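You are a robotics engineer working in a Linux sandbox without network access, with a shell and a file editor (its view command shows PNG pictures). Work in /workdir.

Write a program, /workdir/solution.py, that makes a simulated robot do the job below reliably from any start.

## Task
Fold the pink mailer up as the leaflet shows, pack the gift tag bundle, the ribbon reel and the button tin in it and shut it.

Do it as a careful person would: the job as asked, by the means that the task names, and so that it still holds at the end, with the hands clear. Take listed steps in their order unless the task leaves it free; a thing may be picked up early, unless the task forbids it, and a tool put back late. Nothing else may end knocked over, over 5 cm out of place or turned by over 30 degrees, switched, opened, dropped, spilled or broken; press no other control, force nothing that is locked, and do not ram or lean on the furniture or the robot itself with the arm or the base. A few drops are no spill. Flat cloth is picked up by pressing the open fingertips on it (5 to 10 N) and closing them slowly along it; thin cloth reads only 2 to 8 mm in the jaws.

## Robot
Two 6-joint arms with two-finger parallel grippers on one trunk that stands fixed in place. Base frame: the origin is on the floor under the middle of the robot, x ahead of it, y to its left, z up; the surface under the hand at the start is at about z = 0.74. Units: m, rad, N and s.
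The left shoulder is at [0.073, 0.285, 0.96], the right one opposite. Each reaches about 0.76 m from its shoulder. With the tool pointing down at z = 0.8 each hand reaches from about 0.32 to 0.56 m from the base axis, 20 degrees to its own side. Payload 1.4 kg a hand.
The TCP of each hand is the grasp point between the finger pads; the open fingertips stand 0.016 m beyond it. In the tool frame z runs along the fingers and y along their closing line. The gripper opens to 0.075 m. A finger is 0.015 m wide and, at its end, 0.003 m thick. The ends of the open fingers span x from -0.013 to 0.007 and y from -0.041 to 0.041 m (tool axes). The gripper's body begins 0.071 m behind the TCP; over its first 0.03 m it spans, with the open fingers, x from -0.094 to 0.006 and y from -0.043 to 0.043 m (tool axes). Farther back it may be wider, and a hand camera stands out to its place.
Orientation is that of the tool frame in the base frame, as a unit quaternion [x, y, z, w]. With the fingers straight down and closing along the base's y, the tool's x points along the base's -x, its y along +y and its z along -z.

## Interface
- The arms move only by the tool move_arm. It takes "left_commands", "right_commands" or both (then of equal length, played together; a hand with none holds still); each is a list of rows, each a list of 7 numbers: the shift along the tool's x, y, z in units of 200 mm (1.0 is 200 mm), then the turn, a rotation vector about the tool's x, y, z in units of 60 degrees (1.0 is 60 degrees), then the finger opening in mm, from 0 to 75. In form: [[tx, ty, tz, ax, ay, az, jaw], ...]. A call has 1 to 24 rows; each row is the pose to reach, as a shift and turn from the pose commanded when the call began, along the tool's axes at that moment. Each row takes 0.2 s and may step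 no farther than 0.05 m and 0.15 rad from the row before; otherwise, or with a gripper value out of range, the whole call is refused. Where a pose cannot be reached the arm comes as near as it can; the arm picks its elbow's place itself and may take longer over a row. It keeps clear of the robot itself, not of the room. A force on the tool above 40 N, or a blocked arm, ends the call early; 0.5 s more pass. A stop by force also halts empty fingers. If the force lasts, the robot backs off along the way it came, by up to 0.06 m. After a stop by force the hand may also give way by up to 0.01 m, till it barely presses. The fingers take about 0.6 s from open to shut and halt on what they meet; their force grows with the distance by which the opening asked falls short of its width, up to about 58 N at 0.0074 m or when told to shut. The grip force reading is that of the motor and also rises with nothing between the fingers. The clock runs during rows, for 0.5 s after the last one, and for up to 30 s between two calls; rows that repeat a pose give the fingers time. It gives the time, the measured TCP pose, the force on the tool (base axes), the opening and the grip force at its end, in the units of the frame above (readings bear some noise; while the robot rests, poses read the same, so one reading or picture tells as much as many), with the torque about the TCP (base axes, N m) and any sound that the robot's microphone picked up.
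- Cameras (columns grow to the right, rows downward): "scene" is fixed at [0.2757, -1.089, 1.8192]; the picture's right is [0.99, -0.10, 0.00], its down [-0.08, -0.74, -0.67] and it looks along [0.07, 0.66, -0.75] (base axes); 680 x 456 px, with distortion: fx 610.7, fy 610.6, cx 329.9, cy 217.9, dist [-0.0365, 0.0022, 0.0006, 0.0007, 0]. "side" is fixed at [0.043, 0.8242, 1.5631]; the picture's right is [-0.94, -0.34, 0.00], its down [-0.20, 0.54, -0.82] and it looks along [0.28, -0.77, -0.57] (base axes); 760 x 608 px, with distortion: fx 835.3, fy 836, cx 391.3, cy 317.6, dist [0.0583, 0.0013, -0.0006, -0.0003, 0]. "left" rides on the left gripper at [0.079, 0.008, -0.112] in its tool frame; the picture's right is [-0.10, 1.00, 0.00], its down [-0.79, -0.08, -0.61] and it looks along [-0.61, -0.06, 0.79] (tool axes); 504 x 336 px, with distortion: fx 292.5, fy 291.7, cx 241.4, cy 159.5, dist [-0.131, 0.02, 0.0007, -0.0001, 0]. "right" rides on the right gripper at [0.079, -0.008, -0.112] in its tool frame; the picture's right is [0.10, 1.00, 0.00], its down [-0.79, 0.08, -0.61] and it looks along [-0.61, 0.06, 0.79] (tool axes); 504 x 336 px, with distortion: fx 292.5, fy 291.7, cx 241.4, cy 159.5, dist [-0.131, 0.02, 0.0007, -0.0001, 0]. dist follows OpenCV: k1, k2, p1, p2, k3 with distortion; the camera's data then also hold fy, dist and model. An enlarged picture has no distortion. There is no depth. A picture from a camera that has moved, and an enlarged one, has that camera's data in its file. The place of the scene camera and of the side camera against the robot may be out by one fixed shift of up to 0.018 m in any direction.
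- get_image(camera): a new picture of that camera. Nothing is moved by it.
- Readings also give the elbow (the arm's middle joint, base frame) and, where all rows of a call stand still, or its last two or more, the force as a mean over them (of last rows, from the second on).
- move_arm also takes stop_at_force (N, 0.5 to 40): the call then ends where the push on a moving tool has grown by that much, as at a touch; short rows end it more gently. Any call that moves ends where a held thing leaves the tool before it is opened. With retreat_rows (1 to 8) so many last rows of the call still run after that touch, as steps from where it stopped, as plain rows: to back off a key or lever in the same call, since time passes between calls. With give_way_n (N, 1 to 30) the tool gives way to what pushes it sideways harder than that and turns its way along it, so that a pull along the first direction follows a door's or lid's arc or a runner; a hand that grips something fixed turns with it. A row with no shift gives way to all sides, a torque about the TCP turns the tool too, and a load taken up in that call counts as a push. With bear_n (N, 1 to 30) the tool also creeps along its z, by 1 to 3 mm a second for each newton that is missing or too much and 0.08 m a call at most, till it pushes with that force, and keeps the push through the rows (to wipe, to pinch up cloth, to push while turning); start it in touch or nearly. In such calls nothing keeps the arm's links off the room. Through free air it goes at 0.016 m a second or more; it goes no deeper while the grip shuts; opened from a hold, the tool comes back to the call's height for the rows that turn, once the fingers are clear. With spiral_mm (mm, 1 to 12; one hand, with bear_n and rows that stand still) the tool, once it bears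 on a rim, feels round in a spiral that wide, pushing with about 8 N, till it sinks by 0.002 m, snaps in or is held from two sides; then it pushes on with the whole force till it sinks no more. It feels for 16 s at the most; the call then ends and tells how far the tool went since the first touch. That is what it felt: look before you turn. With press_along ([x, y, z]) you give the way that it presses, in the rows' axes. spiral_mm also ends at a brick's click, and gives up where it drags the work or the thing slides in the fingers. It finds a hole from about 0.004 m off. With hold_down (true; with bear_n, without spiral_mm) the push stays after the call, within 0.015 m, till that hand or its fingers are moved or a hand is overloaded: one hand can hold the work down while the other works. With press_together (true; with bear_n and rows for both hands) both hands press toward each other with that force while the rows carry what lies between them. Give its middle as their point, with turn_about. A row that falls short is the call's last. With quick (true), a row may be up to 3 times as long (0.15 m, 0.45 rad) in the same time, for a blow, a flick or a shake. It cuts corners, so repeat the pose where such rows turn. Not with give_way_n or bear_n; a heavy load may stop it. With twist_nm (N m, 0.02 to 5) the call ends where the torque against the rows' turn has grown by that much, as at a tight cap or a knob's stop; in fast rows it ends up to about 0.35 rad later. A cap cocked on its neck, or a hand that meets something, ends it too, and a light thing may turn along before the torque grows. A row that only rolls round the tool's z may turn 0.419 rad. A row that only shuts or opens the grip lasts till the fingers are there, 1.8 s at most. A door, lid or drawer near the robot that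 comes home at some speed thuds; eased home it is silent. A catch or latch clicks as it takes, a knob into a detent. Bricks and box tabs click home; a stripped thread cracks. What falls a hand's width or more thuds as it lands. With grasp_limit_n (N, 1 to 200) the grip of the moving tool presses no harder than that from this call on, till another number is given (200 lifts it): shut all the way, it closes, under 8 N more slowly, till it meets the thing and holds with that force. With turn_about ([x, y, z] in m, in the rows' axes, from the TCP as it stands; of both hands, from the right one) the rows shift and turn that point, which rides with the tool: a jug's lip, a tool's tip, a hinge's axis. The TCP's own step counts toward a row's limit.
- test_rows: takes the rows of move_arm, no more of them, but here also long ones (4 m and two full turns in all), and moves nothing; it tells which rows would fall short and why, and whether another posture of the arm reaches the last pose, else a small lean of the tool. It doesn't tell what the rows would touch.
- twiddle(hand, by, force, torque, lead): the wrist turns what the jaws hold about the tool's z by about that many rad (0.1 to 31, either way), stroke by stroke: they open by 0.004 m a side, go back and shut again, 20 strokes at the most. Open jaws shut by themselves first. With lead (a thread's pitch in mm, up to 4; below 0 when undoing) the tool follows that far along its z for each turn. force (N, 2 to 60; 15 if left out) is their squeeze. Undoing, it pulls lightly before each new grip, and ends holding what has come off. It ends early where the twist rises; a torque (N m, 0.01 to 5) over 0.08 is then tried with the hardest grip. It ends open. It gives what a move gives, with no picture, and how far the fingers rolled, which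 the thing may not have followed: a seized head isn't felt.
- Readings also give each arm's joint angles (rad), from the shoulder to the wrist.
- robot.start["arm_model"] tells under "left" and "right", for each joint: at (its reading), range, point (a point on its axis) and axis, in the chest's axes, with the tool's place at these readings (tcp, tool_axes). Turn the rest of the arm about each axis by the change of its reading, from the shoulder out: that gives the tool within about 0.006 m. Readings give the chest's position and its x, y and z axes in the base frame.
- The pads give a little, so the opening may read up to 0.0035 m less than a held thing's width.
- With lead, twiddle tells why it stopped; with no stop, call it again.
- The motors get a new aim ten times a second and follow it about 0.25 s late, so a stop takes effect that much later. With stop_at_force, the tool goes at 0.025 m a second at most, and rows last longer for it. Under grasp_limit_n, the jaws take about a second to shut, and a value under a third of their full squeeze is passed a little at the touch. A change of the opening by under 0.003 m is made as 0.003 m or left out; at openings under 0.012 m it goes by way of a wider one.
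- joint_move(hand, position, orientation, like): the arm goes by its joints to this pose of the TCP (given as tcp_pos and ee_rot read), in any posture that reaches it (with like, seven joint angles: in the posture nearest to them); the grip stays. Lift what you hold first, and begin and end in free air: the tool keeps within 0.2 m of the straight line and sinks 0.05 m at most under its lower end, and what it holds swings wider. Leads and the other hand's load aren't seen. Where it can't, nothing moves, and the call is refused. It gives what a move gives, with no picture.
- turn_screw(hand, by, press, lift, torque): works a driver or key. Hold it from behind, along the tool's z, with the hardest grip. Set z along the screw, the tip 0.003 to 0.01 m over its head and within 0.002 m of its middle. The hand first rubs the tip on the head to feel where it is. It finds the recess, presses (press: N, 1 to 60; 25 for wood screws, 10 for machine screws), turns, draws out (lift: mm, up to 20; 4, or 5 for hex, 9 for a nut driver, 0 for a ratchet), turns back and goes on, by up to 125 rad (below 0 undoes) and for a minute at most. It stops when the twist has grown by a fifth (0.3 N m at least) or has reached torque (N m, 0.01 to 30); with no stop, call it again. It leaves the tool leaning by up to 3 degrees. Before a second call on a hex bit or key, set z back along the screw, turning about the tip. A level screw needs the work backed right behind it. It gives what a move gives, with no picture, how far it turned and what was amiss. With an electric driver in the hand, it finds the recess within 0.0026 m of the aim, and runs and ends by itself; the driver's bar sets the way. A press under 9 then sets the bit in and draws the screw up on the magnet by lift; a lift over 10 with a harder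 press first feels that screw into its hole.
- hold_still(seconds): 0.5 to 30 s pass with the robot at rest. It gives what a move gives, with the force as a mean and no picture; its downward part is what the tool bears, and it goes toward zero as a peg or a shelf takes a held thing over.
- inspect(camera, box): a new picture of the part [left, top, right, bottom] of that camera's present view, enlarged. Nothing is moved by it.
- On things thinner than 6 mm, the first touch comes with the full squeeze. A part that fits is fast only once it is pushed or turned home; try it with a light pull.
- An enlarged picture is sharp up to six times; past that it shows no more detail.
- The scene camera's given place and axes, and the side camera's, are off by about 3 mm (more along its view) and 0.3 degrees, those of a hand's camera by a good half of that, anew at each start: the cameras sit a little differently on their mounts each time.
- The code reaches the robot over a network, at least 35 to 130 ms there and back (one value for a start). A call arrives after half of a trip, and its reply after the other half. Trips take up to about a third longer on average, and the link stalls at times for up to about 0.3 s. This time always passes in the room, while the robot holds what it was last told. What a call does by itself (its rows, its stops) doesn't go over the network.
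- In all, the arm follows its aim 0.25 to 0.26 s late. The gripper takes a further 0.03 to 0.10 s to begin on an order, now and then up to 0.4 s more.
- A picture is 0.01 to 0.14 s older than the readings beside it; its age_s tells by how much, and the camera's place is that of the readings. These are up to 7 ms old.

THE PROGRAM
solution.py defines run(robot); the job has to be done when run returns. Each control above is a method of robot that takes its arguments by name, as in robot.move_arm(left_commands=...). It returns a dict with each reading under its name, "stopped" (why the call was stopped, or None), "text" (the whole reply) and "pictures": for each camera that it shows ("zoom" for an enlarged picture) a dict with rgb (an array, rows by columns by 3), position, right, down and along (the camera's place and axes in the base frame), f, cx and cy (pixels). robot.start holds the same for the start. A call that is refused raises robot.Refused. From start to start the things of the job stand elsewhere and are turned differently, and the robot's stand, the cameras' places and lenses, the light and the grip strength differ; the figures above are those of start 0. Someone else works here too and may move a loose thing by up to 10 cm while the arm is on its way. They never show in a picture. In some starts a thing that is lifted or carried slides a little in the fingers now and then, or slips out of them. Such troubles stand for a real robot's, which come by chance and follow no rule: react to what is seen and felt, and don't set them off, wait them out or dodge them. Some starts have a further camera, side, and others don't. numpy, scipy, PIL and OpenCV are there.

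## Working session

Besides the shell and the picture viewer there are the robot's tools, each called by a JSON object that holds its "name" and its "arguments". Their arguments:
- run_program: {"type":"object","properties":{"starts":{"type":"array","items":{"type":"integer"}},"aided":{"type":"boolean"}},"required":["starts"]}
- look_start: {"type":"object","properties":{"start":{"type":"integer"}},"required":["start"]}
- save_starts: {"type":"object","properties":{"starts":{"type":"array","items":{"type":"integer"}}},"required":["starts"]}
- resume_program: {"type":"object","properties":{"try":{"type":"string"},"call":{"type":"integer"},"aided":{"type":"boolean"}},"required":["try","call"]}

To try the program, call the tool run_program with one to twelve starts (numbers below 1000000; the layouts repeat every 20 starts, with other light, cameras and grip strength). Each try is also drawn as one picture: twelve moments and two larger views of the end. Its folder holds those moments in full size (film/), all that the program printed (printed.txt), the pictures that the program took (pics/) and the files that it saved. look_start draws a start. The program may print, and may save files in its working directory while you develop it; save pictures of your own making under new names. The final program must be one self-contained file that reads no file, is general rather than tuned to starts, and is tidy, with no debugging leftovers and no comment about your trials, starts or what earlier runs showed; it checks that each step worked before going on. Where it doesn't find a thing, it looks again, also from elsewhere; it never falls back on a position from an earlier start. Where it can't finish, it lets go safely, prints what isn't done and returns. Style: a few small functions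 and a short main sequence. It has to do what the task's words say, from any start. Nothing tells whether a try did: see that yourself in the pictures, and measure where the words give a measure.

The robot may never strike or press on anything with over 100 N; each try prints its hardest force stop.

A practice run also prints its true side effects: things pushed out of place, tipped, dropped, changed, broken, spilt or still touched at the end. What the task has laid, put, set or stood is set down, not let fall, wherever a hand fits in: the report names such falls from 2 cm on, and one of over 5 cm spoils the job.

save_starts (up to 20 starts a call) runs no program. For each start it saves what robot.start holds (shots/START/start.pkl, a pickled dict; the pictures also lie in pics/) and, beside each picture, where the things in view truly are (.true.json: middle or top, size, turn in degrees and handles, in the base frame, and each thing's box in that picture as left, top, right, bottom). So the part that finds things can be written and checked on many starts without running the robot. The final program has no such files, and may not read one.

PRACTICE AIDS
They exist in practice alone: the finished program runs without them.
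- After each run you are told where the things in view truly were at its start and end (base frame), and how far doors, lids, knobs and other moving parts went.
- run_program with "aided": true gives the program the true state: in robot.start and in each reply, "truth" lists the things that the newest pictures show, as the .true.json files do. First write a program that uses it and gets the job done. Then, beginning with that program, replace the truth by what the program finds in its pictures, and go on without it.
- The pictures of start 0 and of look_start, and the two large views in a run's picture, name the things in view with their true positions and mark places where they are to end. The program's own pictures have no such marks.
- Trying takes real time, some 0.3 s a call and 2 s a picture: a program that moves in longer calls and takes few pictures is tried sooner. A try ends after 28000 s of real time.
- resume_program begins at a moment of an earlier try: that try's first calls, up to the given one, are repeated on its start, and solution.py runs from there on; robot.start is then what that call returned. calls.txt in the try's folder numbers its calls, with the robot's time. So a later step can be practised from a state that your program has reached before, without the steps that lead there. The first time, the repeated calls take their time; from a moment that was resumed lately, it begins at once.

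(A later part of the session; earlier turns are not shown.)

```bash
cd /workdir/dev; sed -n 1,420p job.py
```

```text
def turned(arm, yaw=0, ahead=0, inward=0):
    """Fingers down, the wide side turned by yaw from ahead to the other arm, then pointing ahead and to the other arm."""
    return rot(-Y, ahead) @ rot(X, -arm.sign * inward) @ rot(Z, -arm.sign * yaw) @ DOWN


def polar(r, deg):
    return r * np.array([np.cos(np.radians(deg)), np.sin(np.radians(deg))])


def lifted(T, z):
    return pose(z * Z) @ T


class Bench:
    """The mailer's place and folds, and the basic moves on it. Places are in mm in the mailer's frame, v toward the arm's own side."""

    def __init__(self, robot):
        self.rig = Rig(robot)
        self.eyes = Eyes(self.rig)
        self.left, self.right = self.rig.arms
        self.angles, self.seen = dict.fromkeys(PANELS, 0.0), dict.fromkeys(PANELS, 0.0)
        self.free = [name for name in PANELS if not name.startswith(('base', 'top'))]
        self.holder = None

    def at(self, arm, p, yaw=0, ahead=0, inward=0, finger=0):
        """The tool pose that has the fingertips' middle, or a point so many mm along the jaws from it, at p."""
        mirror = np.array([1, arm.sign, 1]) / 1000
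        return self.B @ pose(mirror * p, turned(arm, yaw, ahead, inward)) @ pose(-mirror * Y * finger)

    def spot(self, arm, panel, p, **angles):
        """Where a place on the flat blank comes to lie, and the way its panel faces."""
        mirror = np.array([1, arm.sign, 1]) / 1000
        T = frames({**self.angles, **angles})[panel]
        return app(T, mirror * p) / mirror, self.B[:3, :3] @ T[:3, 2]

    def grip(self, arm, panel, p, way, face, **angles):
        """The tool pose with the fingers along a panel's two faces, their tips at its flat place p and pointing this way."""
        z = np.r_[polar(1, way) * [1, arm.sign], 0]
        y = -face * arm.sign * Z
        return self.B @ frames({**self.angles, **angles})[panel] @ pose(np.array([p[0], p[1] * arm.sign, 1.5]) / 1000, np.c_[np.cross(y, z), y, z])

    def on_front(self, arm, **angles):
        return self.grip(arm, 'front', (-76, 42), -38, -1, **angles)

    def wrench(self, T, force, p):
        """The load at the fingertips of the pose T when the tool pushes with force (mailer's axes) through the point p."""
        F = self.B[:3, :3] @ force
        return np.r_[F, np.cross(app(self.B, np.divide(p, 1000)) - T[:3, 3], F)]

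    def other(self, arm):
        return self.left if arm is self.right else self.right

    def stand_by(self, *arms, off=205):
        """Takes free hands beside the mailer, where their cameras see it."""
        poses = {a: self.at(a, (-20, off, 125), 65, 5, 28) for a in arms}
        self.rig.move({a: pose(X * (np.clip(T[0, 3], 0.3, 0.47) - T[0, 3])) @ T for a, T in poses.items()}, jaw={a: 60 for a in arms}, free=True)

    def step_aside(self, *arms, jaw=70):
        self.rig.move({a: pose([0.29, 0.3 * a.sign, 0.95], DOWN) for a in arms}, jaw={a: jaw for a in arms}, free=True, wait=1)

    def look(self, **loose):
        """Measures the mailer's place and folds; loose tells by how many degrees a hinge may have moved."""
        self.follow()
        self.B, self.angles = self.eyes.measure(self.B, self.angles, self.seen, {**dict.fromkeys(self.free, 2), **loose})
        self.seen = dict(self.angles)
        if self.holder:
            self.held = inv(self.B) @ self.holder.tip()

    def back_off(self, arm):
        """Takes all load off a hand, opens it a little and lifts it, away from the trunk."""
        with suppress(Halted):
            self.rig.move({arm: arm.tip()})
        with suppress(Halted):
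            self.rig.jaws(arm, max(arm.width + 8, 20), grasp_limit_n=200)
        for z in (0.02, 0.06):
            with suppress(Halted):
                self.rig.move({arm: pose([0.03 * (arm.goal[0, 3] < 0.26), 0, z * (arm.goal[2, 3] + z < 0.97)]) @ arm.goal}, step=0.04)

    def recover(self):
        """After a move that was cut short, both hands back off and stand by."""
        self.holder = None
        for arm in self.rig.arms:
            self.back_off(arm)
        self.stand_by(*self.rig.arms)
        for arm in self.rig.arms:
            self.rig.anchor(arm)

    def until(self, done, act, trouble, aim={}, tries=3):
        """Acts until the result is there. After a move that was cut short, it looks how far the folds got toward their aim."""
        for _ in range(tries):
            if done():
                return
            try:
                act()
            except Halted:
                self.recover()
                self.angles.update(aim)
                self.look(**dict.fromkeys(aim, 20))
        if trouble and not done():
            raise Failed(trouble)

    def follow(self):
        """Notes how the mailer has moved with the hand that holds it."""
        if self.holder:
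            T = self.holder.tip()
            R = rot(Z, heading(T @ inv(self.held)))
            self.B = pose(np.r_[(T[:3, 3] - R @ self.held[:3, 3])[:2], TABLE], R)

    def pinch(self, arm, grip, hinges):
        """Takes a panel by its faces. grip gives the pose that holds it, the pose to shut from, the way out and the opening."""
        for _ in range(3):
            T, around, out, width = grip()
            self.rig.move({arm: [pose(out * d) @ around for d in (0.085, 0.045)]}, jaw={arm: width}, free=True)
            self.rig.move({arm: around}, step=0.012)
            self.rig.move({arm: T}, jaw={arm: 0}, step=0.003, wait=3, grasp_limit_n=200)
            if 1 < arm.width < 5:
                return
            self.release(arm, out)
            self.stand_by(arm)
            self.look(**hinges)
        raise Failed('the fingers do not get hold of the card')

    def release(self, arm, out):
        self.rig.move({arm: arm.goal}, jaw={arm: 22}, wait=1)
        self.rig.move({arm: [pose(out * d) @ arm.goal for d in (0.04, 0.08)]}, step=0.02)

    def slide(self, arm, B):
        """Slides the mailer over the table by a pinched wall."""
        self.rig.move({arm: [T @ inv(self.B) @ arm.goal for T in divide(self.B, [B], 0.02, 0.1)]})
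        self.B = B

    def hold(self, arm, forward=0, turn=0):
        """Has this hand hold the mailer by its front wall, turned so before the robot, and the other stand by."""
        if self.holder is not arm:
            if heading(self.B) * arm.sign < -25:
                self.hold(self.other(arm))
            self.let_go()
            self.look(front=8, back=8)
            self.pinch(arm, lambda: (self.on_front(arm), self.on_front(arm), Z, 26), {'front': 15})
            self.angles['front'] = 90
            self.rig.move({arm: self.on_front(arm)})
        elif abs(heading(self.B) - turn) < 8:
            return
        self.slide(arm, pose([self.station + forward, 0, TABLE], rot(Z, turn)))
        self.rig.move({arm: arm.goal}, push={arm: -3 * Z})
        self.holder, self.held = arm, inv(self.B) @ arm.goal
        self.stand_by(self.other(arm))
        self.look(back=8)

    def let_go(self):
        if self.holder:
            self.follow()
            arm, self.holder = self.holder, None
            self.release(arm, unit(Z - arm.goal[:3, 2]))
            self.stand_by(arm)

    def stroke(self, arm, path, forces=None, **options):
        """Pushes along a path with these forces while the hand that holds the mailer bears the opposite load."""
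        paths, pushes = {arm: list(path)}, {arm: [np.zeros(3)] * len(path) if forces is None else list(forces)}
        if self.holder:
            T = self.holder.goal
            paths[self.holder] = [T] * len(path)
            pushes[self.holder] = [np.r_[-F - 3 * Z, -np.cross(P[:3, 3] - T[:3, 3], F) * Z] for P, F in zip(path, pushes[arm])]
        self.rig.move(paths, push=pushes, **options)


class Walls(Bench):
    """From the flat blank to upright front and back walls."""

    def drag(self, target):
        """Slides the flat blank over the table under two fingertips."""
        def spots(T, z):
            return {a: easy(a, app(T, [0.03, 0.125 * a.sign, z]), -65 * a.sign, 4) for a in rig.arms}

        def under_tips():
            left, right = (a.tip()[:3, 3] for a in rig.arms)
            v = unit((left - right) * [1, 1, 0])
            return pose(np.r_[(left + right)[:2] / 2, TABLE], np.c_[np.cross(v, Z), v, Z])
        rig = self.rig
        press = {a: -4 * Z for a in rig.arms}
        rig.move(spots(self.B, 0.05), jaw={a: 0 for a in rig.arms}, free=True)
        self.look()
        rig.move(spots(self.B, 0.03))
        rig.move(spots(self.B, 0.003), step=0.01)
        rig.move(spots(self.B, 0.003), push=press)
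        aim, held = self.B, inv(under_tips()) @ self.B
        for _ in range(3):
            if max(np.divide(gap(self.B, target), (0.005, 0.04))) > 1:
                steps = divide(aim, [target @ inv(self.B) @ aim], 0.015, 0.1)
                paths = {a: [spots(T, 0.003)[a] for T in steps] for a in rig.arms}
                rig.move(paths, push={a: press[a] + 1.5 * unit((paths[a][-1] - a.goal)[:3, 3] + 1e-6) for a in rig.arms})
                aim, self.B = steps[-1], under_tips() @ held
        rig.move({a: [lifted(a.tip(), z) for z in (0.005, 0.07)] for a in rig.arms}, jaw={a: 40 for a in rig.arms})
        self.stand_by(*rig.arms)
        self.look()

    def lay(self, turn):
        """Has the flat blank lie before the robot, turned so, and short of the leaflet. The fingertips creep on the card, so they aim past the place."""
        def placed():
            off = (self.B - target)[:2, 3]
            return abs(off[1]) < 0.025 and -0.012 - 0.008 * (target[0, 3] > 0.35) < off[0] < 0.012 and abs(heading(self.B) - turn) < 5.5

        def drag():
            self.drag(pose([target[0, 3] + 0.008, -0.12 * self.B[1, 3], TABLE], rot(Z, turn + 0.15 * (turn - heading(self.B)))))
        reach = max((np.array(panel[3]) @ rot(Z, turn)[0, :2]).max() for panel in PANELS.values()) / 1000
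        target = pose([min(self.foot - reach - 0.016, self.station + 0.005), 0, TABLE], rot(Z, turn))
        try:
            self.until(placed, drag, 'the blank does not slide into place', tries=4)
        except Failed:
            if gap(self.B, target)[0] > 0.04:
                raise

    def flip_front(self):
        """Starts the first fold: one fingertip presses on the base, the other takes the front wall's edge and swings it up."""
        def place(z, tilt, width=72):
            return self.at(arm, (-39, v, z), 90, -tilt, 0, width / 2)

        def press(T):
            return self.wrench(T, -17 * Z, (-39, v * arm.sign, 0))
        rig, (arm, v) = self.rig, (self.left, -27) if self.askew else (self.right, 45)
        self.lay(self.askew - 3)
        if self.askew:
            self.step_aside(self.right)
        rig.move({arm: [place(80, -4), place(30, -4)]}, jaw={arm: 72}, free=True)
        self.look()
        rig.move({arm: [place(30, -4), place(16, -4)]})
        rig.settle([arm])
        rig.move({arm: place(2, -4)}, step=0.006)
        rig.move({arm: arm.goal}, push={arm: press(arm.goal)})
        rig.jaws(arm, 0, grasp_limit_n=9)
        path = [place(2, tilt, 62) for tilt in (-2, *range(0, 31, 3))]
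        rig.move({arm: path}, push={arm: [press(T) for T in path]}, wait=2, grasp_limit_n=13)
        rig.jaws(arm, arm.width + 8, 1)
        rig.move({arm: [arm.goal, arm.goal @ pose([0, 0, -0.03]), place(80, 15, 66)]}, step=0.02, grasp_limit_n=200)
        self.stand_by(arm)
        self.angles['front'] = max(self.angles['front'], 10)
        self.look(front=10)

    def raise_base(self, top=75):
        """Starts the back crease: with the back wall pinned, the base is swung up by the front wall's raised edge."""
        def place(u, z):
            return self.at(arm, (u, 25, z), 90, np.interp(app(self.B, [u / 1000, -0.025, 0])[0], (0.165, 0.21, 0.27), (-17, -6, 10)), 30)

        def pin(z):
            return self.at(other, (90, 40, z), 90, np.interp(self.B[0, 3] + z / 2000, (0.42, 0.52), (0, 20)), 30)

        def behind(back, front=27):
            edge = np.array([51.3, 1.5]) + polar(102.6, 180 - back) + polar(53.4, 180 - back - front) + polar(4.5, 270 - back - front)
            return place(*(edge - polar(12, 180 - max(back + front, 73))))
        rig, (other, arm) = self.rig, self.rig.arms
        self.lay(self.askew - 3)
        rig.move({other: [pin(100), pin(35)]}, jaw={other: 0}, free=True)
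        rig.move({other: pin(5)}, step=0.006)
        rig.move({other: pin(5)}, push={other: -15 * Z})
        rig.move({arm: [place(-120, 80), place(-116, 25)]}, jaw={arm: 0}, free=True)
        rig.move({arm: place(-113, 3.5)}, step=0.008)
        angles = np.linspace(0, top, 11)
        arc = [behind(a) for a in angles]
        rig.move({arm: arc}, push={arm: [self.B[:3, 0] * f for f in np.interp(angles, (0, 15, 75), (1, 2, 3))]}, step=0.01, wait=8)
        rig.move({arm: [pose(self.B[:3, 0] * -0.012) @ T for T in arc[:3:-1]] + [self.at(arm, (-75, 70, 150), 90, 5, 35)]}, step=0.02)
        rig.move({other: [pin(z) for z in (5, 20, 120)]}, step=0.02)
        self.angles.update(back=38, base=38)
        self.stand_by(other, arm)
        self.look(base=20, back=20, front=8)

    def bend(self, arm, pose_at, start, top, brace):
        """Turns a pinched wall from start to top and back to its new rest; the base bears on the table at brace."""
        def load(a, rest):
            moment = 0.0075 * max(0, min(a - rest, 0.32 * a + 10))
            return self.wrench(pose_at(a), -moment / 0.103 * Z, brace) + self.wrench(pose_at(a), -1.5 * Z, np.multiply(brace, [-1, 1, 1]))
        up, down = np.linspace(start, top, 12)[1:], np.linspace(top, 90, 6)[1:]
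        loads = [load(a, 20) for a in up]
        self.rig.move({arm: [pose_at(a) for a in up]}, push={arm: loads}, wait=10)
        with suppress(Halted):
            self.rig.move({arm: arm.goal}, push={arm: loads[-1] - np.r_[3 * Z, 0, 0, 0]})
        self.rig.robot.hold_still(seconds=15)
        self.rig.move({arm: [pose_at(a) for a in down]}, push={arm: [load(a, 90) for a in down]})

    def fold_front(self):
        """Takes the front wall while the base stands up, lays the base down and folds the wall well past upright."""
        def grip():
            rest = self.angles['front']
            front = max(rest, 78 - self.angles['base'])
            T, mid = self.on_front(arm, front=front), self.on_front(arm, front=(front + 3 * rest) / 4)
            return T, pose(mid[:3, 3], T[:3, :3]), unit(Z - 0.45 * self.B[:3, 0]), 26 + (front - rest) / 2
        arm = self.right
        self.pinch(arm, grip, {'base': 15, 'back': 15, 'front': 15})
        base, start = self.angles['base'], self.B
        front, path = max(self.angles['front'], 78 - base), []
        for s in np.linspace(0, 1, 8)[1:]:
            self.B = blend(start, pose([min(self.station - 0.03, self.foot - 0.195), 0.01, TABLE], rot(Z, -22)), s ** 2)
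            path.append(self.on_front(arm, front=front + s * (90 - front), base=(1 - s) * base))
        self.rig.move({arm: path}, step=0.02)
        self.angles.update({'base': 0, 'front': 90, 'back': 32, 'front earL': -26, 'front earR': -26})
        self.bend(arm, lambda a: self.on_front(arm, front=a), 90, 156, (51, -40, 0))
        self.slide(arm, pose([min(self.station - 0.015, self.foot - 0.18), -0.02, TABLE], rot(Z, 17)))
        self.holder, self.held = arm, inv(self.B) @ arm.goal
        self.stand_by(self.left)
        self.look(back=10, front=4, **{'front earL': 5, 'front earR': 5})

    def fold_back(self):
        """Folds the back wall well past upright by its left ear."""
        def pose_at(back, ear=None):
            ear = np.interp(back, (35, 90, 130, 158), (22, 3, -12, -36)) if ear is None else ear
            return self.grip(arm, 'back earL', (80, 112), -126, 1, **{'back': back, 'back earL': ear})

        def grip():
            T, mid = pose_at(self.angles['back']), pose_at(self.angles['back'], 5)
            return T, pose(mid[:3, 3], T[:3, :3]), unit(-mid[:3, 2] + 0.15 * Z), 28
        arm = self.left
        self.pinch(arm, grip, {'back': 15, 'back earL': 15})
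        self.let_go()
        self.bend(arm, pose_at, self.angles['back'], 158, (-51, 90, 0))
        self.release(arm, -arm.goal[:3, 2])
        self.angles.update({'front': 90, 'back': 87, 'back earL': -10, 'back earR': -20})
        self.stand_by(arm)
        self.look(back=10, front=8, **{'back earL': 10, 'back earR': 10})

    def fold_walls(self):
        def past(hinge, angle):
            return lambda: self.angles[hinge] > angle
        self.until(past('front', 9), self.flip_front, 'the front wall does not come off the table', {'front': 20}, 6)
        self.until(past('back', 15), self.raise_base, 'the back crease does not give', {'back': 38, 'base': 38})
        self.until(past('front', 65), self.fold_front, 'the front wall does not stay up', {'front': 88, 'back': 30, 'base': 0})
        self.until(past('back', 65), self.fold_back, 'the back wall does not stay up', {'back': 87, 'back earL': -10})


class Tray(Walls):
    """The ears and the double side walls."""

    # The inner fingertip's v and z, the tool's lean inward and ahead, the opening, and the push inward and down.
    LIFT = np.array([(186, 30, 45, 14, 0, 0.5, -1), (170, 56, 43, 16, 10, 0.8, -0.8)])
    OVER = np.array([(136, 83, 40, 20, 35, 1, -0.3), (110, 90, 37, 24, 48, 1.3, 0), (88, 90, 35, 28, 55, 2, 0.3), (73, 85, 34, 30, 55, 2.3, 1.8),
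                     (61, 72, 33, 30, 55, 1, 2), (58, 49, 28, 30, 52, 0, 2.5), (55, 30, 12, 30, 46, 0, 2.5)])
    TUCK = np.array([(55, 13, -3, 30, 41, 0, 2), (64, 10, -3, 30, 32, 0, 0), (75, 10, 1, 30, 20, 0, -0.5), (84.7, 11, 4, 30, 10, 0, -0.5)])

    def fold_ear(self, arm, wall, top=162):
        def behind(angle, out=0, up=0):
            p, way = self.spot(arm, ear, (62 if wall == 'back' else -62, 123 + out, -4), **{ear: angle})
            return self.at(arm, p + up * Z, -62, np.interp(angle, (0, 90, 155), (np.interp(self.foot, (0.56, 0.62), (-2, -14)), 18, 35) if wall == 'back' else (30, 12, -10)), 31), way
        rig, ear = self.rig, wall + ' ear' + arm.tag
        rest = self.angles[ear]
        self.follow()
        rig.move({arm: self.at(arm, (-25, 190, 95), -62, 12, 31)}, jaw={arm: 0}, free=True)
        rig.move({arm: [behind(rest - 18, *more)[0] for more in ((45, 45), (20, 15), (0, 0))]}, step=0.02)
        angles = (*np.arange(rest, top, 9), top)
        path, ways = zip(*[behind(a) for a in angles])
        self.stroke(arm, path, [w * np.interp(a - rest, (0, 20, 150), (0, 0.3, 0.7)) for a, w in zip(angles, ways)], step=0.006)
        self.follow()
        arm.goal = behind(top)[0]
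        rig.settle([arm], 0.002)
        rig.robot.hold_still(seconds=3)
        self.stroke(arm, [behind(a)[0] for a in (135, 115, 95, 78)] + [behind(60, 25, 25)[0]], step=0.012)
        self.angles[ear] = 88

    def fold_ears(self):
        def fold():
            self.hold(other)
            for wall in ('front', 'back'):
                if self.angles[wall + ' ear' + arm.tag] < 65:
                    self.fold_ear(arm, wall)
            self.rig.move({arm: self.at(arm, (-20, 195, 110), -40, 10, 31)}, free=True)
            self.stand_by(arm)
            self.look(back=12, **dict.fromkeys(ears, 25))
        for arm, other in (self.rig.arms, self.rig.arms[::-1]):
            ears = ['front ear' + arm.tag, 'back ear' + arm.tag]
            self.until(lambda: min(self.angles[e] for e in ears) >= 65, fold, 'an ear does not stay in', dict.fromkeys(ears, 88))

    def right_back(self, arm):
        """Pushes the back wall upright by the lid's wing."""
        def behind(back, out=0):
            return self.at(arm, self.spot(arm, 'lid', (135, 100 + out, -5), back=back)[0], 0, np.interp(back, (50, 100), (0, 8)), 58)
        rest = self.angles['back']
        self.rig.move({arm: [behind(95, 85), behind(rest - 10, 55), behind(rest - 10)]}, jaw={arm: 0}, step=0.02)
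        self.rig.move({arm: [behind(a) for a in np.linspace(rest, 97, 4)]}, step=0.01, wait=5)
        self.rig.move({arm: [behind(72), behind(72, 60), behind(100, 85)]}, step=0.02)
        self.angles['back'] = 86
        self.stand_by(arm)
        self.look(back=10)

    def roll(self, arm, keys):
        path = [self.at(arm, (np.interp(z, (13, 40), (-7, -14)), v, z), 0, ahead, inward, -width / 2) for v, z, inward, ahead, width, _, _ in keys]
        self.stroke(arm, path, [self.B[:3, :3] @ [0, -arm.sign * k[5], -k[6]] for k in keys], step=0.007, jaw={arm: [k[4] for k in keys]})

    def lock_tab(self, arm):
        """Squeezes a rolled wall's two halves together and rubs the inner one down into its slot."""
        rig = self.rig
        self.roll(arm, self.TUCK)
        rig.move({arm: arm.goal}, jaw={arm: 0}, wait=2)
        if arm.width < 12:
            rig.move({arm: self.at(arm, (-7, 89.7, 9), 0, 30)}, wait=4, grasp_limit_n=6)
            rig.move({arm: arm.goal}, push={arm: -11 * Z}, wait=5)
            rig.move({arm: arm.goal})
        rig.move({arm: arm.goal}, jaw={arm: 24}, wait=1, grasp_limit_n=200)

    def get_under(self, arm):
        """Slips a fingertip under a flat side wall while the other hand tips the mailer up."""
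        def tip(v, z, u=-28):
            return self.at(arm, (u, v, z), 0, 12, 45)
        rig, other, level = self.rig, self.holder, self.holder.goal
        tipped = [self.B @ frames({'base': a})['base'] @ inv(self.B) @ level for a in (7, 14, 21)]
        rig.move({other: tipped, arm: [tip(240, 70), tip(232, 25)]}, jaw={arm: 0}, step=0.02)
        rig.move({arm: [tip(222, 8), tip(190, 8)]}, step=0.008)
        rig.move({other: tipped[1::-1] + [level], arm: tip(187, 14, -15)}, push={other: -3 * Z}, step=0.008)

    def fold_side(self, arm):
        """Rolls a side wall up and over the ears and presses its tab home."""
        rig, clicks, hinges = self.rig, self.rig.clicks, [name + arm.tag for name in ('outer', 'top', 'inner')]
        if self.angles['back'] < 83:
            self.right_back(arm)
        if self.angles[hinges[0]] < 25:
            self.get_under(arm)
            self.roll(arm, [*self.LIFT, *self.OVER])
        else:
            rig.move({arm: self.at(arm, (-14, 185, 105), 0, 20, 40)}, jaw={arm: 35}, free=True)
            self.roll(arm, [(150, 55, 40, 20, 35, 0, 0), (115, 70, 37, 24, 48, 1, 0), (85, 74, 35, 28, 55, 1.5, 0.5), *self.OVER[-3:]])
        for _ in range(3):
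            if rig.clicks == clicks:
```

```bash
cd /workdir/dev; sed -n 420,604p job.py; cat main.py
```

```text
            if rig.clicks == clicks:
                self.lock_tab(arm)
        rig.move({arm: [lifted(arm.goal, z) for z in (0.05, 0.085)]}, step=0.02)
        self.angles.update(dict.fromkeys(hinges, 90 if rig.clicks > clicks else 55), back=90)
        self.angles.update({name + arm.tag: 90 for name in ('front ear', 'back ear')})
        if rig.clicks > clicks:
            self.seat_tab(arm)
        self.stand_by(arm)
        self.look(back=4, **dict(zip(hinges, (15, 10, 10))))

    def seat_tab(self, arm):
        def over(z):
            return self.at(arm, (0, 85.5, z), 80, 14, 22)
        rig = self.rig
        self.follow()
        rig.move({arm: [over(95), over(72)]}, jaw={arm: 0}, free=True)
        rig.settle([arm])
        rig.move({arm: over(59)}, step=0.005)
        rig.move({arm: over(57)}, push={arm: -12 * Z}, wait=3)
        rig.move({arm: [over(z) for z in (57, 70, 110)]}, step=0.02)

    def fold_sides(self):
        def fold():
            self.hold(other)
            self.fold_side(arm)
        for arm, other in (self.rig.arms[::-1], self.rig.arms):
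            clicks, parts = self.rig.clicks, [name + arm.tag for name in ('outer', 'top', 'inner', 'front ear', 'back ear')]
            self.until(lambda: self.rig.clicks > clicks and self.angles[parts[0]] > 75, fold,
                       'the %s side wall does not lock' % arm.side, dict.fromkeys(parts[:3], 75))
            self.angles.update(dict.fromkeys(parts, 90))
            self.free = [name for name in self.free if name not in parts]


class Lid(Tray):
    """The wings, the tuck flap and the lid."""

    def start_wing(self, arm, top=104):
        def pose_at(angle):
            return self.grip(arm, wing, (160, 106), -130, 1, **{wing: angle})

        def grip():
            T = pose_at(self.angles[wing])
            return T, T, -T[:3, 2], 26
        wing = 'wing' + arm.tag
        self.pinch(arm, grip, {wing: 20, 'lid': 6})
        self.rig.move({arm: [pose_at(a) for a in np.linspace(self.angles[wing], top, 9)[1:]]}, wait=4)
        self.rig.move({arm: [pose_at(a) for a in (80, 0.55 * top)]})
        self.release(arm, -arm.goal[:3, 2])
        self.angles[wing] = 0.55 * top

    def fold_wing(self, arm, top=170):
        def behind(angle, out=0):
            p, way = self.spot(arm, wing, (153, 114 + out, -3.5), **{wing: angle, 'lid': self.angles['lid'] + np.interp(angle, (100, 150), (0, -5))})
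            return self.at(arm, p, 70, np.interp(angle, (0, 90, 160), (-6, 20, 35)), 50), way
        rig, wing = self.rig, 'wing' + arm.tag
        if self.angles[wing] < 40:
            self.start_wing(arm)
        rest = self.angles[wing]
        self.follow()
        rig.move({arm: [behind(a, out)[0] for a, out in ((rest - 15, 55), (rest - 25, 25), (rest - 22, 0))]}, jaw={arm: 0}, step=0.02)
        angles = (*np.arange(rest, top, 9), top)
        path, ways = zip(*[behind(a) for a in angles])
        self.stroke(arm, path, [w * np.interp(a, (rest, 110, top), (0.5, 3, 4.5)) for a, w in zip(angles, ways)], step=0.006)
        rig.robot.hold_still(seconds=2)
        self.stroke(arm, [behind(a)[0] for a in (135, 115, 95, 78)] + [behind(50, 35)[0]], step=0.012)
        self.angles[wing] = 96
        self.stand_by(arm)
        self.look(lid=4, **{wing: 10})

    def fold_wings(self):
        def fold():
            self.hold(other, 0.02)
            self.fold_wing(arm)
        for arm, other in (self.rig.arms, self.rig.arms[::-1]):
            wing = 'wing' + arm.tag
            for least, trouble in ((94, None), (90, 'a wing does not stay in')):
                self.until(lambda: self.angles[wing] > least, fold, trouble, {wing: 96}, 2)

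    def start_flap(self, arm):
        def pose_at(lid, flap):
            return self.grip(arm, 'flap', (226, 40), -142, 1, lid=lid, flap=flap)

        def grip():
            T = pose_at(self.angles['lid'], self.angles['flap'])
            return T, T, unit(Z - T[:3, 2]), 26
        self.hold(self.other(arm), 0.02)
        self.rig.move({arm: self.at(arm, (10, 160, 200), 70, 10, 45)}, free=True)
        self.pinch(arm, grip, {'lid': 8, 'flap': 20})
        self.stroke(arm, [pose_at(-18 * s, 96 * s) for s in np.linspace(0, 1, 9)[1:]], [self.B[:3, 0] * f for f in np.linspace(1, 3, 8)], wait=10)
        self.stroke(arm, [pose_at(-9, 75), pose_at(0, 55)])
        self.release(arm, -arm.goal[:3, 2])
        self.angles.update(lid=0, flap=50)

    def astride(self, arm, lid, flap, lean=0, r=36, lift=1, behind=0):
        """The pose and opening with one finger behind the lid and the other's tip on the flap's outside."""
        F = frames({**self.angles, 'lid': lid, 'flap': flap})
        R = F['lid'][:3, :3] @ rot(Y, lean)
        tip = app(F['flap'], np.array([204 + r, 25 * arm.sign, -lift]) / 1000)
        width = (app(inv(F['lid']), tip)[2] + behind / 1000) / R[:, 2].dot(F['lid'][:3, 2])
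        return self.B @ pose(tip - R[:, 2] * width / 2, R @ rot(Y, 90) @ turned(arm, 90, 0, 30)), 1000 * width

    def fold_flap(self, arm):
        """Rolls the tuck flap in and keeps it so between the fingers."""
        self.follow()
        rest, lid = self.angles['flap'] + 4, self.angles['lid'] - 2
        T, width = self.astride(arm, lid, rest, 0, 39, 12, 6)
        self.rig.move({arm: [T @ pose([0, 0, -0.045]), T]}, jaw={arm: width + 4}, step=0.02)
        angles = np.linspace(rest, 132, 9)
        path, widths = zip(*[self.astride(arm, lid + np.interp(a, (rest, rest + 10, 90), (0, 5, 6)), a, 0, np.interp(a, (90, 120), (39, 36)),
                                          np.interp(a, (60, 110), (4, 1)), np.interp(a, (90, 120), (6, 1))) for a in angles])
        self.stroke(arm, path, [-Z * np.interp(a, (rest, 95, 132), (1, 4, 3)) for a in angles], step=0.006, jaw={arm: widths})
        self.stroke(arm, [self.round_lid(arm, lid + 6)], [-2 * Z], step=0.005, jaw={arm: 31})
        self.stroke(arm, [arm.goal])
        self.angles.update(lid=lid + 6, flap=143)

    def round_lid(self, arm, lid, off=0):
        """The pose that has the lid and its rolled flap deep between the fingers."""
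        place = np.array([161, 25 * arm.sign, 15.5 + off]) / 1000
        return self.B @ frames({**self.angles, 'lid': lid})['lid'] @ pose(place, rot(Y, 90) @ turned(arm, 90, 0, 30))

    def start_lid(self, arm):
        """Swings the lid well down between the fingers, so that its crease gives, and lets it come back."""
        rig = self.rig
        self.hold(self.other(arm), 0.02)
        self.fold_flap(arm)
        self.let_go()
        path = [self.round_lid(arm, a) for a in np.linspace(self.angles['lid'], 64, 8)[1:]]
        rig.move({arm: path}, push={arm: [self.wrench(T, -Z, (-51, 25 * arm.sign, 0)) for T in path]}, step=0.01, wait=12)
        rig.move({arm: [self.round_lid(arm, a) for a in (54, 44, 34)]}, step=0.01)
        rig.move({arm: self.round_lid(arm, 34, 13)}, jaw={arm: [66]}, step=0.003, wait=1)
        rig.move({arm: arm.goal @ pose([0, 0, -0.065])}, step=0.015)
        self.stand_by(arm)
        self.angles.update(lid=30, flap=82)
        self.look(lid=12, flap=12)

    def lower_lid(self, arm):
        """Takes the corner of lid and flap between the fingertips, squeezes the flap in on the way down, lets it go behind the front wall and presses the lid home."""
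        def descend(*keys):
            path, widths = zip(*[self.astride(arm, lid, flap, lid - ahead, 35, 0) for lid, flap, ahead, _ in keys])
            rig.move({arm: [T @ pose([0, 0, -0.003]) for T in path]}, jaw={arm: widths}, push={arm: [-k[3] * Z for k in keys]}, step=0.004)

        def on_lid(lid, ahead, width):
            tip = self.spot(arm, 'lid', (174, 25, -1), lid=lid)[0]
            return self.at(arm, tip - rot(-Y, ahead) @ X * width / 2, 90, ahead, 30)
        rig, lid, flap = self.rig, self.angles['lid'], self.angles['flap']
        T, width = self.astride(arm, lid, flap, lid + 3, 35, 0, 3)
        rig.move({arm: [lifted(T, 0.045), lifted(T, 0.018)]}, jaw={arm: width}, free=True)
        rig.settle([arm], 0.002, 2)
        descend((lid, flap, -3, 0), (lid + 3, 92, -3, 1.8))
        descend((lid + 5, 105, -1, 2.8), (lid + 6, 118, 4, 2.8), (lid + 7, 130, 10, 2))
        descend((50, 130, 22, 1.8), (56, 130, 27, 2))
        descend((62, 130, 31, 2.2), (68, 130, 35, 2.5))
        keys = np.array([(70, 22, 31, 2.8), (72, 10, 32, 3), (76, -2, 36, 3.5)])
        rig.move({arm: [on_lid(*k[:3]) for k in keys]}, jaw={arm: keys[:, 2]}, push={arm: [-k[3] * Z for k in keys]}, step=0.004)
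        keys = np.array([(84, -2, 42, 4.5), (92, -2, 42, 5)])
        rig.move({arm: [on_lid(*k[:3]) for k in keys]}, jaw={arm: keys[:, 2]}, push={arm: [-k[3] * Z for k in keys]}, step=0.004)
        rig.move({arm: arm.goal}, push={arm: -14 * Z}, wait=4)
        rig.move({arm: [lifted(arm.goal, z) for z in (0, 0.015, 0.1)]}, step=0.015)

    def press_lid(self, arm):
        def over(z):
            return self.at(arm, (-32, 0, z), 90, 8, 20)
        self.rig.move({arm: [over(150), over(110)]}, jaw={arm: 0}, free=True)
        self.rig.move({arm: over(56)}, push={arm: -4 * Z}, step=0.008)
        self.rig.move({arm: over(56)}, push={arm: -16 * Z}, wait=5)
        self.rig.move({arm: [over(z) for z in (56, 70, 130)]}, step=0.02)

    def shut(self):
        def close():
            try:
                if self.angles['lid'] < 62:
                    self.lower_lid(arm)
                else:
                    self.press_lid(arm)
                self.stand_by(arm, self.other(arm))
            except Halted:
                self.recover()
            self.angles.update(lid=75, flap=84)
            self.seen.update(lid=10, flap=84)
            self.look(lid=25, flap=10)
        arm = self.right
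        self.until(lambda: self.angles['flap'] > 40, lambda: self.start_flap(arm), 'the tuck flap does not bend', {'flap': 50})
        self.until(lambda: self.angles['lid'] > 18, lambda: self.start_lid(arm), 'the lid does not bend', {'lid': 30, 'flap': 82})
        self.until(lambda: self.angles['lid'] > 87, close, None, tries=3)
        self.until(lambda: self.angles['lid'] > 83, close, 'the lid does not stay shut', tries=1)


class Job(Lid):
    """Making room, packing, and the order of the steps."""

    # The tool's lean at the end of the arm's reach, and by how much the jaws may then have to turn a thing.
    STRETCHED = (45, 40)

    def find(self, *names):
        """Finds these things, if need be from several places, and notes any other loose one that shows."""
        self.step_aside(*self.rig.arms)
        missing = list(self.loose)
        for least, y in ((0.8, 0.45), (0.8, 0.18), (0.78, 0.3), (0.75, 0.55), (0.72, 0.3), (0.69, 0.3)):
            cams = self.eyes.around()
            found = {name: find_thing(cams, name, (self.foot / 2 + 0.08, 0, TABLE), (self.foot / 2 - 0.08, 0.7), least) for name in missing}
            self.loose.update({name: T for name, T in found.items() if T is not None})
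            missing = [name for name in names if name in missing and found[name] is None]
            if not missing:
                return
            self.rig.move({a: easy(a, np.array([0.33, y * a.sign, 0.97])) for a in self.rig.arms}, free=True)
        raise Failed('the %s is not in sight' % missing[0])

    def sight(self, arm, name, T, G, jaw):
        """Brings the hand to short of the pose G; gives the place of the thing at T as that hand sees it, or None if it has gone."""
        for _ in range(3):
            short = lifted(G @ pose([0, 0, -0.04]), 0.025)
            self.rig.move({arm: [lifted(short, 0.06), short]}, jaw={arm: jaw}, free=True)
            seen = find_thing([self.eyes.hand(arm)], name, T[:3, 3], (0.03, 0.03))
            if seen is None or gap(seen, T)[0] < 0.02:
                return seen
            G, T = pose((seen - T)[:3, 3]) @ G, seen
        return None

    def shove(self, arm, name, T, target):
        """Slides a thing over the table under the shut fingertips."""
        def over(p, z):
            return easy(arm, np.r_[p[:2], TABLE + TALL + z], -85 * arm.sign)
        rig = self.rig
        T = self.sight(arm, name, T, over(T[:3, 3], 0.01), 60)
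        if T is not None:
            way = unit(np.r_[target - T[:2, 3], 0])
            p = T[:3, 3] - 0.004 * way
            rig.move({arm: over(p, 0.02)}, jaw={arm: 0}, wait=2)
            rig.settle([arm], 0.003, 2)
            rig.move({arm: over(p, 0)}, step=0.008)
            rig.move({arm: over(p, 0)}, push={arm: -6 * Z})
            rig.move({arm: [over(s, 0) for s in np.linspace(p[:2], target, 6)[1:]]}, push={arm: 2 * way - 6 * Z}, step=0.02)
            rig.move({arm: [lifted(arm.tip(), z) for z in (0, 0.015, 0.1)]}, step=0.02)

    def fetch(self, arm, name, target):
        """Brings a far thing nearer between the fingers."""
        if self.pick(arm, name, *self.STRETCHED):
            G = pose([*target, TABLE + 0.004], rot(-Y, self.STRETCHED[0]) @ DOWN)
            if self.rig.move({arm: [lifted(arm.goal, 0.015), lifted(G, 0.015)]}, step=0.02, carry=True):
                self.rig.move({arm: G}, step=0.006)
            self.rig.jaws(arm, 70, grasp_limit_n=200)
            self.rig.move({arm: [lifted(arm.goal, z) for z in (0.03, 0.1)]})

    def put_aside(self, name, y=0.33):
        """Brings a thing to a free spot within easy reach, so far to its own side."""
        T = self.loose[name]
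        arm = self.left if T[1, 3] > 0 else self.right
        others = [P[:2, 3] for n, P in self.loose.items() if n != name]
        far = np.linalg.norm((T[:3, 3] - arm.points[0])[:2]) > 0.56 and self.grasp(arm, name, T, *self.STRETCHED) is not None

        def room(spot):
            way = np.linspace(T[:2, 3], spot, 8)[2:]
            return min([0.085] + [np.linalg.norm(way - p, axis=1).min() for p in others]) - 0.05 * np.linalg.norm(spot - T[:2, 3])
        first, last = (0.42, 0.48) if far else (0.37, 0.48) if name == TAGS else (0.3, 0.52)
        target = max((np.array([x, y * arm.sign]) for x in np.linspace(max(self.foot - 0.355, first), last, 9)), key=room)
        if far:
            self.fetch(arm, name, target)
        else:
            self.shove(arm, name, T, target)

    def make_room(self):
        """Slides the things that lie where the folding goes on to the sides."""
        def clear():
            self.find(*THINGS)
            inside[:] = [name for name, T in self.loose.items()
                         if abs(T[1, 3]) < np.interp(T[0, 3] - self.station, (-0.16, -0.12, 0.16, 0.2), (0.26, 0.3, 0.3, 0.25))]
            return not inside
        inside = []
        self.until(clear, lambda: self.put_aside(max(inside, key=lambda name: abs(self.loose[name][1, 3]))), 'there is no room to fold', tries=7)

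    def lay_out(self):
        """Finds the blank, learns how arms and cameras truly stand, and lays the blank before the robot."""
        self.step_aside(*self.rig.arms)
        self.B = self.eyes.survey(find_mailer(self.eyes.around(), {}), [((-40, 110, 130), -20, 10, 0), ((0, 110, 80), -70, 20, 0), ((-30, 110, 90), 0, 0, 40)])
        self.step_aside(*self.rig.arms, jaw=0)
        self.eyes.align(self.B)
        self.foot = find_leaflet(self.eyes.around())
        self.station = np.interp(self.foot, (0.55, 0.62, 0.72, 0.8), (0.4, 0.42, 0.42, 0.46))
        self.askew = np.interp(self.foot, (0.56, 0.6), (56, 48)) * (self.foot < 0.635)
        self.loose = dict.fromkeys(THINGS)
        self.make_room()
        self.lay(-3)
        self.B = self.eyes.survey(self.B, [((-30, 110, 80), 0, 0, 40), ((-40, 120, 70), 35, 0, 0), ((40, 110, 50), 0, 35, 0),
                                           ((-60, 100, 70), -90, 5, 15), ((-20, 150, 100), 0, 10, 0), ((0, 100, 40), -40, 40, 0)])
        self.stand_by(*self.rig.arms)
        self.eyes.align(self.B)

    def grasp(self, arm, name, T, lean, slack=0):
        """The best tool pose to take a thing by, or None if there is none."""
        options = []
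        turns = [(heading(T) + end + d, abs(d)) for end in (0, 180) for d in np.arange(-slack, slack + 1, 10)]
        for yaw, skew in turns if name == TAGS else [(-arm.sign * yaw, 0) for yaw in range(-45, 136, 15)]:
            G = pose(T[:3, 3], rot(Z, yaw)) @ pose([0, 0, 0.004], rot(-Y, lean) @ DOWN)
            q, (off, askew) = arm.solve(lifted(G, 0.04), arm.rest)
            ease = np.r_[q - arm.range[:, 0], arm.range[:, 1] - q, q[2] - 0.45, 0.5].min()
            fingers = app(G, [[0, y, 0] for y in (-0.04, 0.04)])
            room = min([np.linalg.norm(fingers - P[:3, 3], axis=1).min() for n, P in self.loose.items() if n != name] + [0.05])
            body = app(G, [[0.09, 0, -0.14], [-0.098, 0, -0.073], [-0.044, 0, -0.19], [0, 0.05, -0.03], [0, -0.05, -0.03]])
            clear = self.angles['front'] < 45 or (np.abs(app(inv(self.B), body)[:, :2]) > [0.09, 0.15]).any(1).all()
            if off < 0.001 and askew < 0.03 and ease > 0.17 and room > 0.036 and clear and body[:, 0].min() > 0.19:
                options.append((ease + 20 * room - 0.001 * abs(heading(G @ pose(R=DOWN))) - 0.008 * skew, G))
        return max(options, key=lambda o: o[0])[1] if options else None

    def pick(self, arm, name, *how):
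        """Takes a thing off the table. True if the hand holds it."""
        rig, T, width = self.rig, self.loose[name], THINGS[name][0]
        T = self.sight(arm, name, T, self.grasp(arm, name, T, *how), 72)
        G = None if T is None else self.grasp(arm, name, T, *how)
        if G is not None:
            rig.move({arm: lifted(G, 0.03)})
            rig.settle([arm], 0.002, 2)
            rig.move({arm: G}, step=0.008)
            rig.jaws(arm, width + 12)
            rig.jaws(arm, 0, 4, grasp_limit_n=18)
            if abs(arm.width - width + 1.5) < 4:
                return True
            rig.jaws(arm, 72, grasp_limit_n=200)
        rig.move({arm: [lifted(arm.goal, z) for z in (0.02, 0.08)]})
        return False

    def put_in(self, arm, name, side, yaw, lean):
        """Carries a thing round the open lid and sets it down in the tray's middle, or a finger's width from the side wall that it has touched."""
        def place(u, v, z, mirror=side * arm.sign):
            return self.at(arm, (u, v * mirror, z), yaw, lean * (yaw == 0), lean * (yaw != 0))

        def carry(path, step):
            if rig.move({arm: path}, step=step, carry=True) and arm.width > width - 8:
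                rig.settle([arm], 0.002, 2)
                return True
        rig, width, v = self.rig, THINGS[name][0], 40
        way = [place(-30, 215, 80, 1), place(-22, 120, 82, 1)]
        if (carry([lifted(arm.goal, 0.015), lifted(arm.goal, 0.04), *way, place(-10, v, 80)], 0.025)
                and carry([place(-7, v, 45), place(-5, 45, 29), place(-4, 68, 27)], 0.006)):
            v = 1000 * abs(app(inv(self.B), arm.tip()[:3, 3])[1]) - 16 - 4 * side * -arm.sign
            carry([place(-3, v + 6, 14), place(-2, v, 9), place(-2, v, 6.5)], 0.005)
        rig.jaws(arm, width + 6, grasp_limit_n=200)
        if app(inv(self.B), arm.goal[:3, 3])[2] < 0.06:
            rig.move({arm: [lifted(arm.goal, 0.018), place(-7, v, 45), place(-12, v, 80), *way[::-1]]}, step=0.015)
        self.B = self.B @ pose(0.008 * side * Y)

    def in_tray(self):
        """Looks into the tray from above. True if more lies in it than before."""
        arm, before = self.left if heading(self.B) > 0 else self.right, self.filled
        over = [self.at(arm, (-26, v, 115), 90, 12, 6) for v in (190, 60)]
        self.rig.move({arm: over}, jaw={arm: 75}, free=True)
        self.filled = covered(self.eyes.hand(arm), self.B)
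        self.rig.move({arm: over[0]}, free=True)
        return self.filled > before + 700

    def stow(self, name, side):
        """Packs a thing, or first brings it to where it can be taken. The mailer is turned so that the wrist stays clear of the open lid."""
        yaw, lean = (0, 33) if name == TAGS else (90, 23)
        self.find(name)
        T = self.loose[name]
        arm = self.left if T[1, 3] > 0 else self.right
        sign = -arm.sign if name == TAGS else arm.sign
        if heading(self.B) * sign < 28:
            self.hold(self.left if sign > 0 else self.right, turn=40 * sign)
            self.let_go()
            self.look()
        if self.grasp(arm, name, T, lean) is None:
            self.put_aside(name, 0.26 if abs(T[1, 3]) > 0.3 else 0.33)
        elif self.pick(arm, name, lean):
            self.taken = True
            self.put_in(arm, name, side, yaw, lean)
            self.stand_by(*self.rig.arms, off=240)
            self.look()

    def pack(self):
        self.hold(self.right, turn=-40)
        self.let_go()
        self.look()
        self.filled = 0
        for name, side in zip(THINGS, (0, 1, -1)):
            self.taken = False
            self.until(lambda: self.taken and self.in_tray(), lambda: self.stow(name, side), 'the %s does not get into the mailer' % name, tries=7)
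            del self.loose[name]
        self.stand_by(*self.rig.arms)

    def steps(self):
        return [('lay the blank out', self.lay_out), ('fold the front and back walls', self.fold_walls), ('fold the ears', self.fold_ears),
                ('fold the side walls', self.fold_sides), ('pack the things', self.pack), ('fold the wings', self.fold_wings), ('shut the lid', self.shut)]

    def withdraw(self):
        """Opens both hands and lifts them clear."""
        for arm in self.rig.arms:
            try:
                self.back_off(arm)
            except (Failed, self.rig.robot.Refused):
                pass


def run(robot):
    job = Job(robot)
    steps = job.steps()
    try:
        while steps:
            steps[0][1]()
            del steps[0]
    except (Failed, robot.Refused) as trouble:
        job.withdraw()
        print('Stopped: %s. Not done: %s.' % (trouble, ', '.join(name for name, _ in steps)))
```

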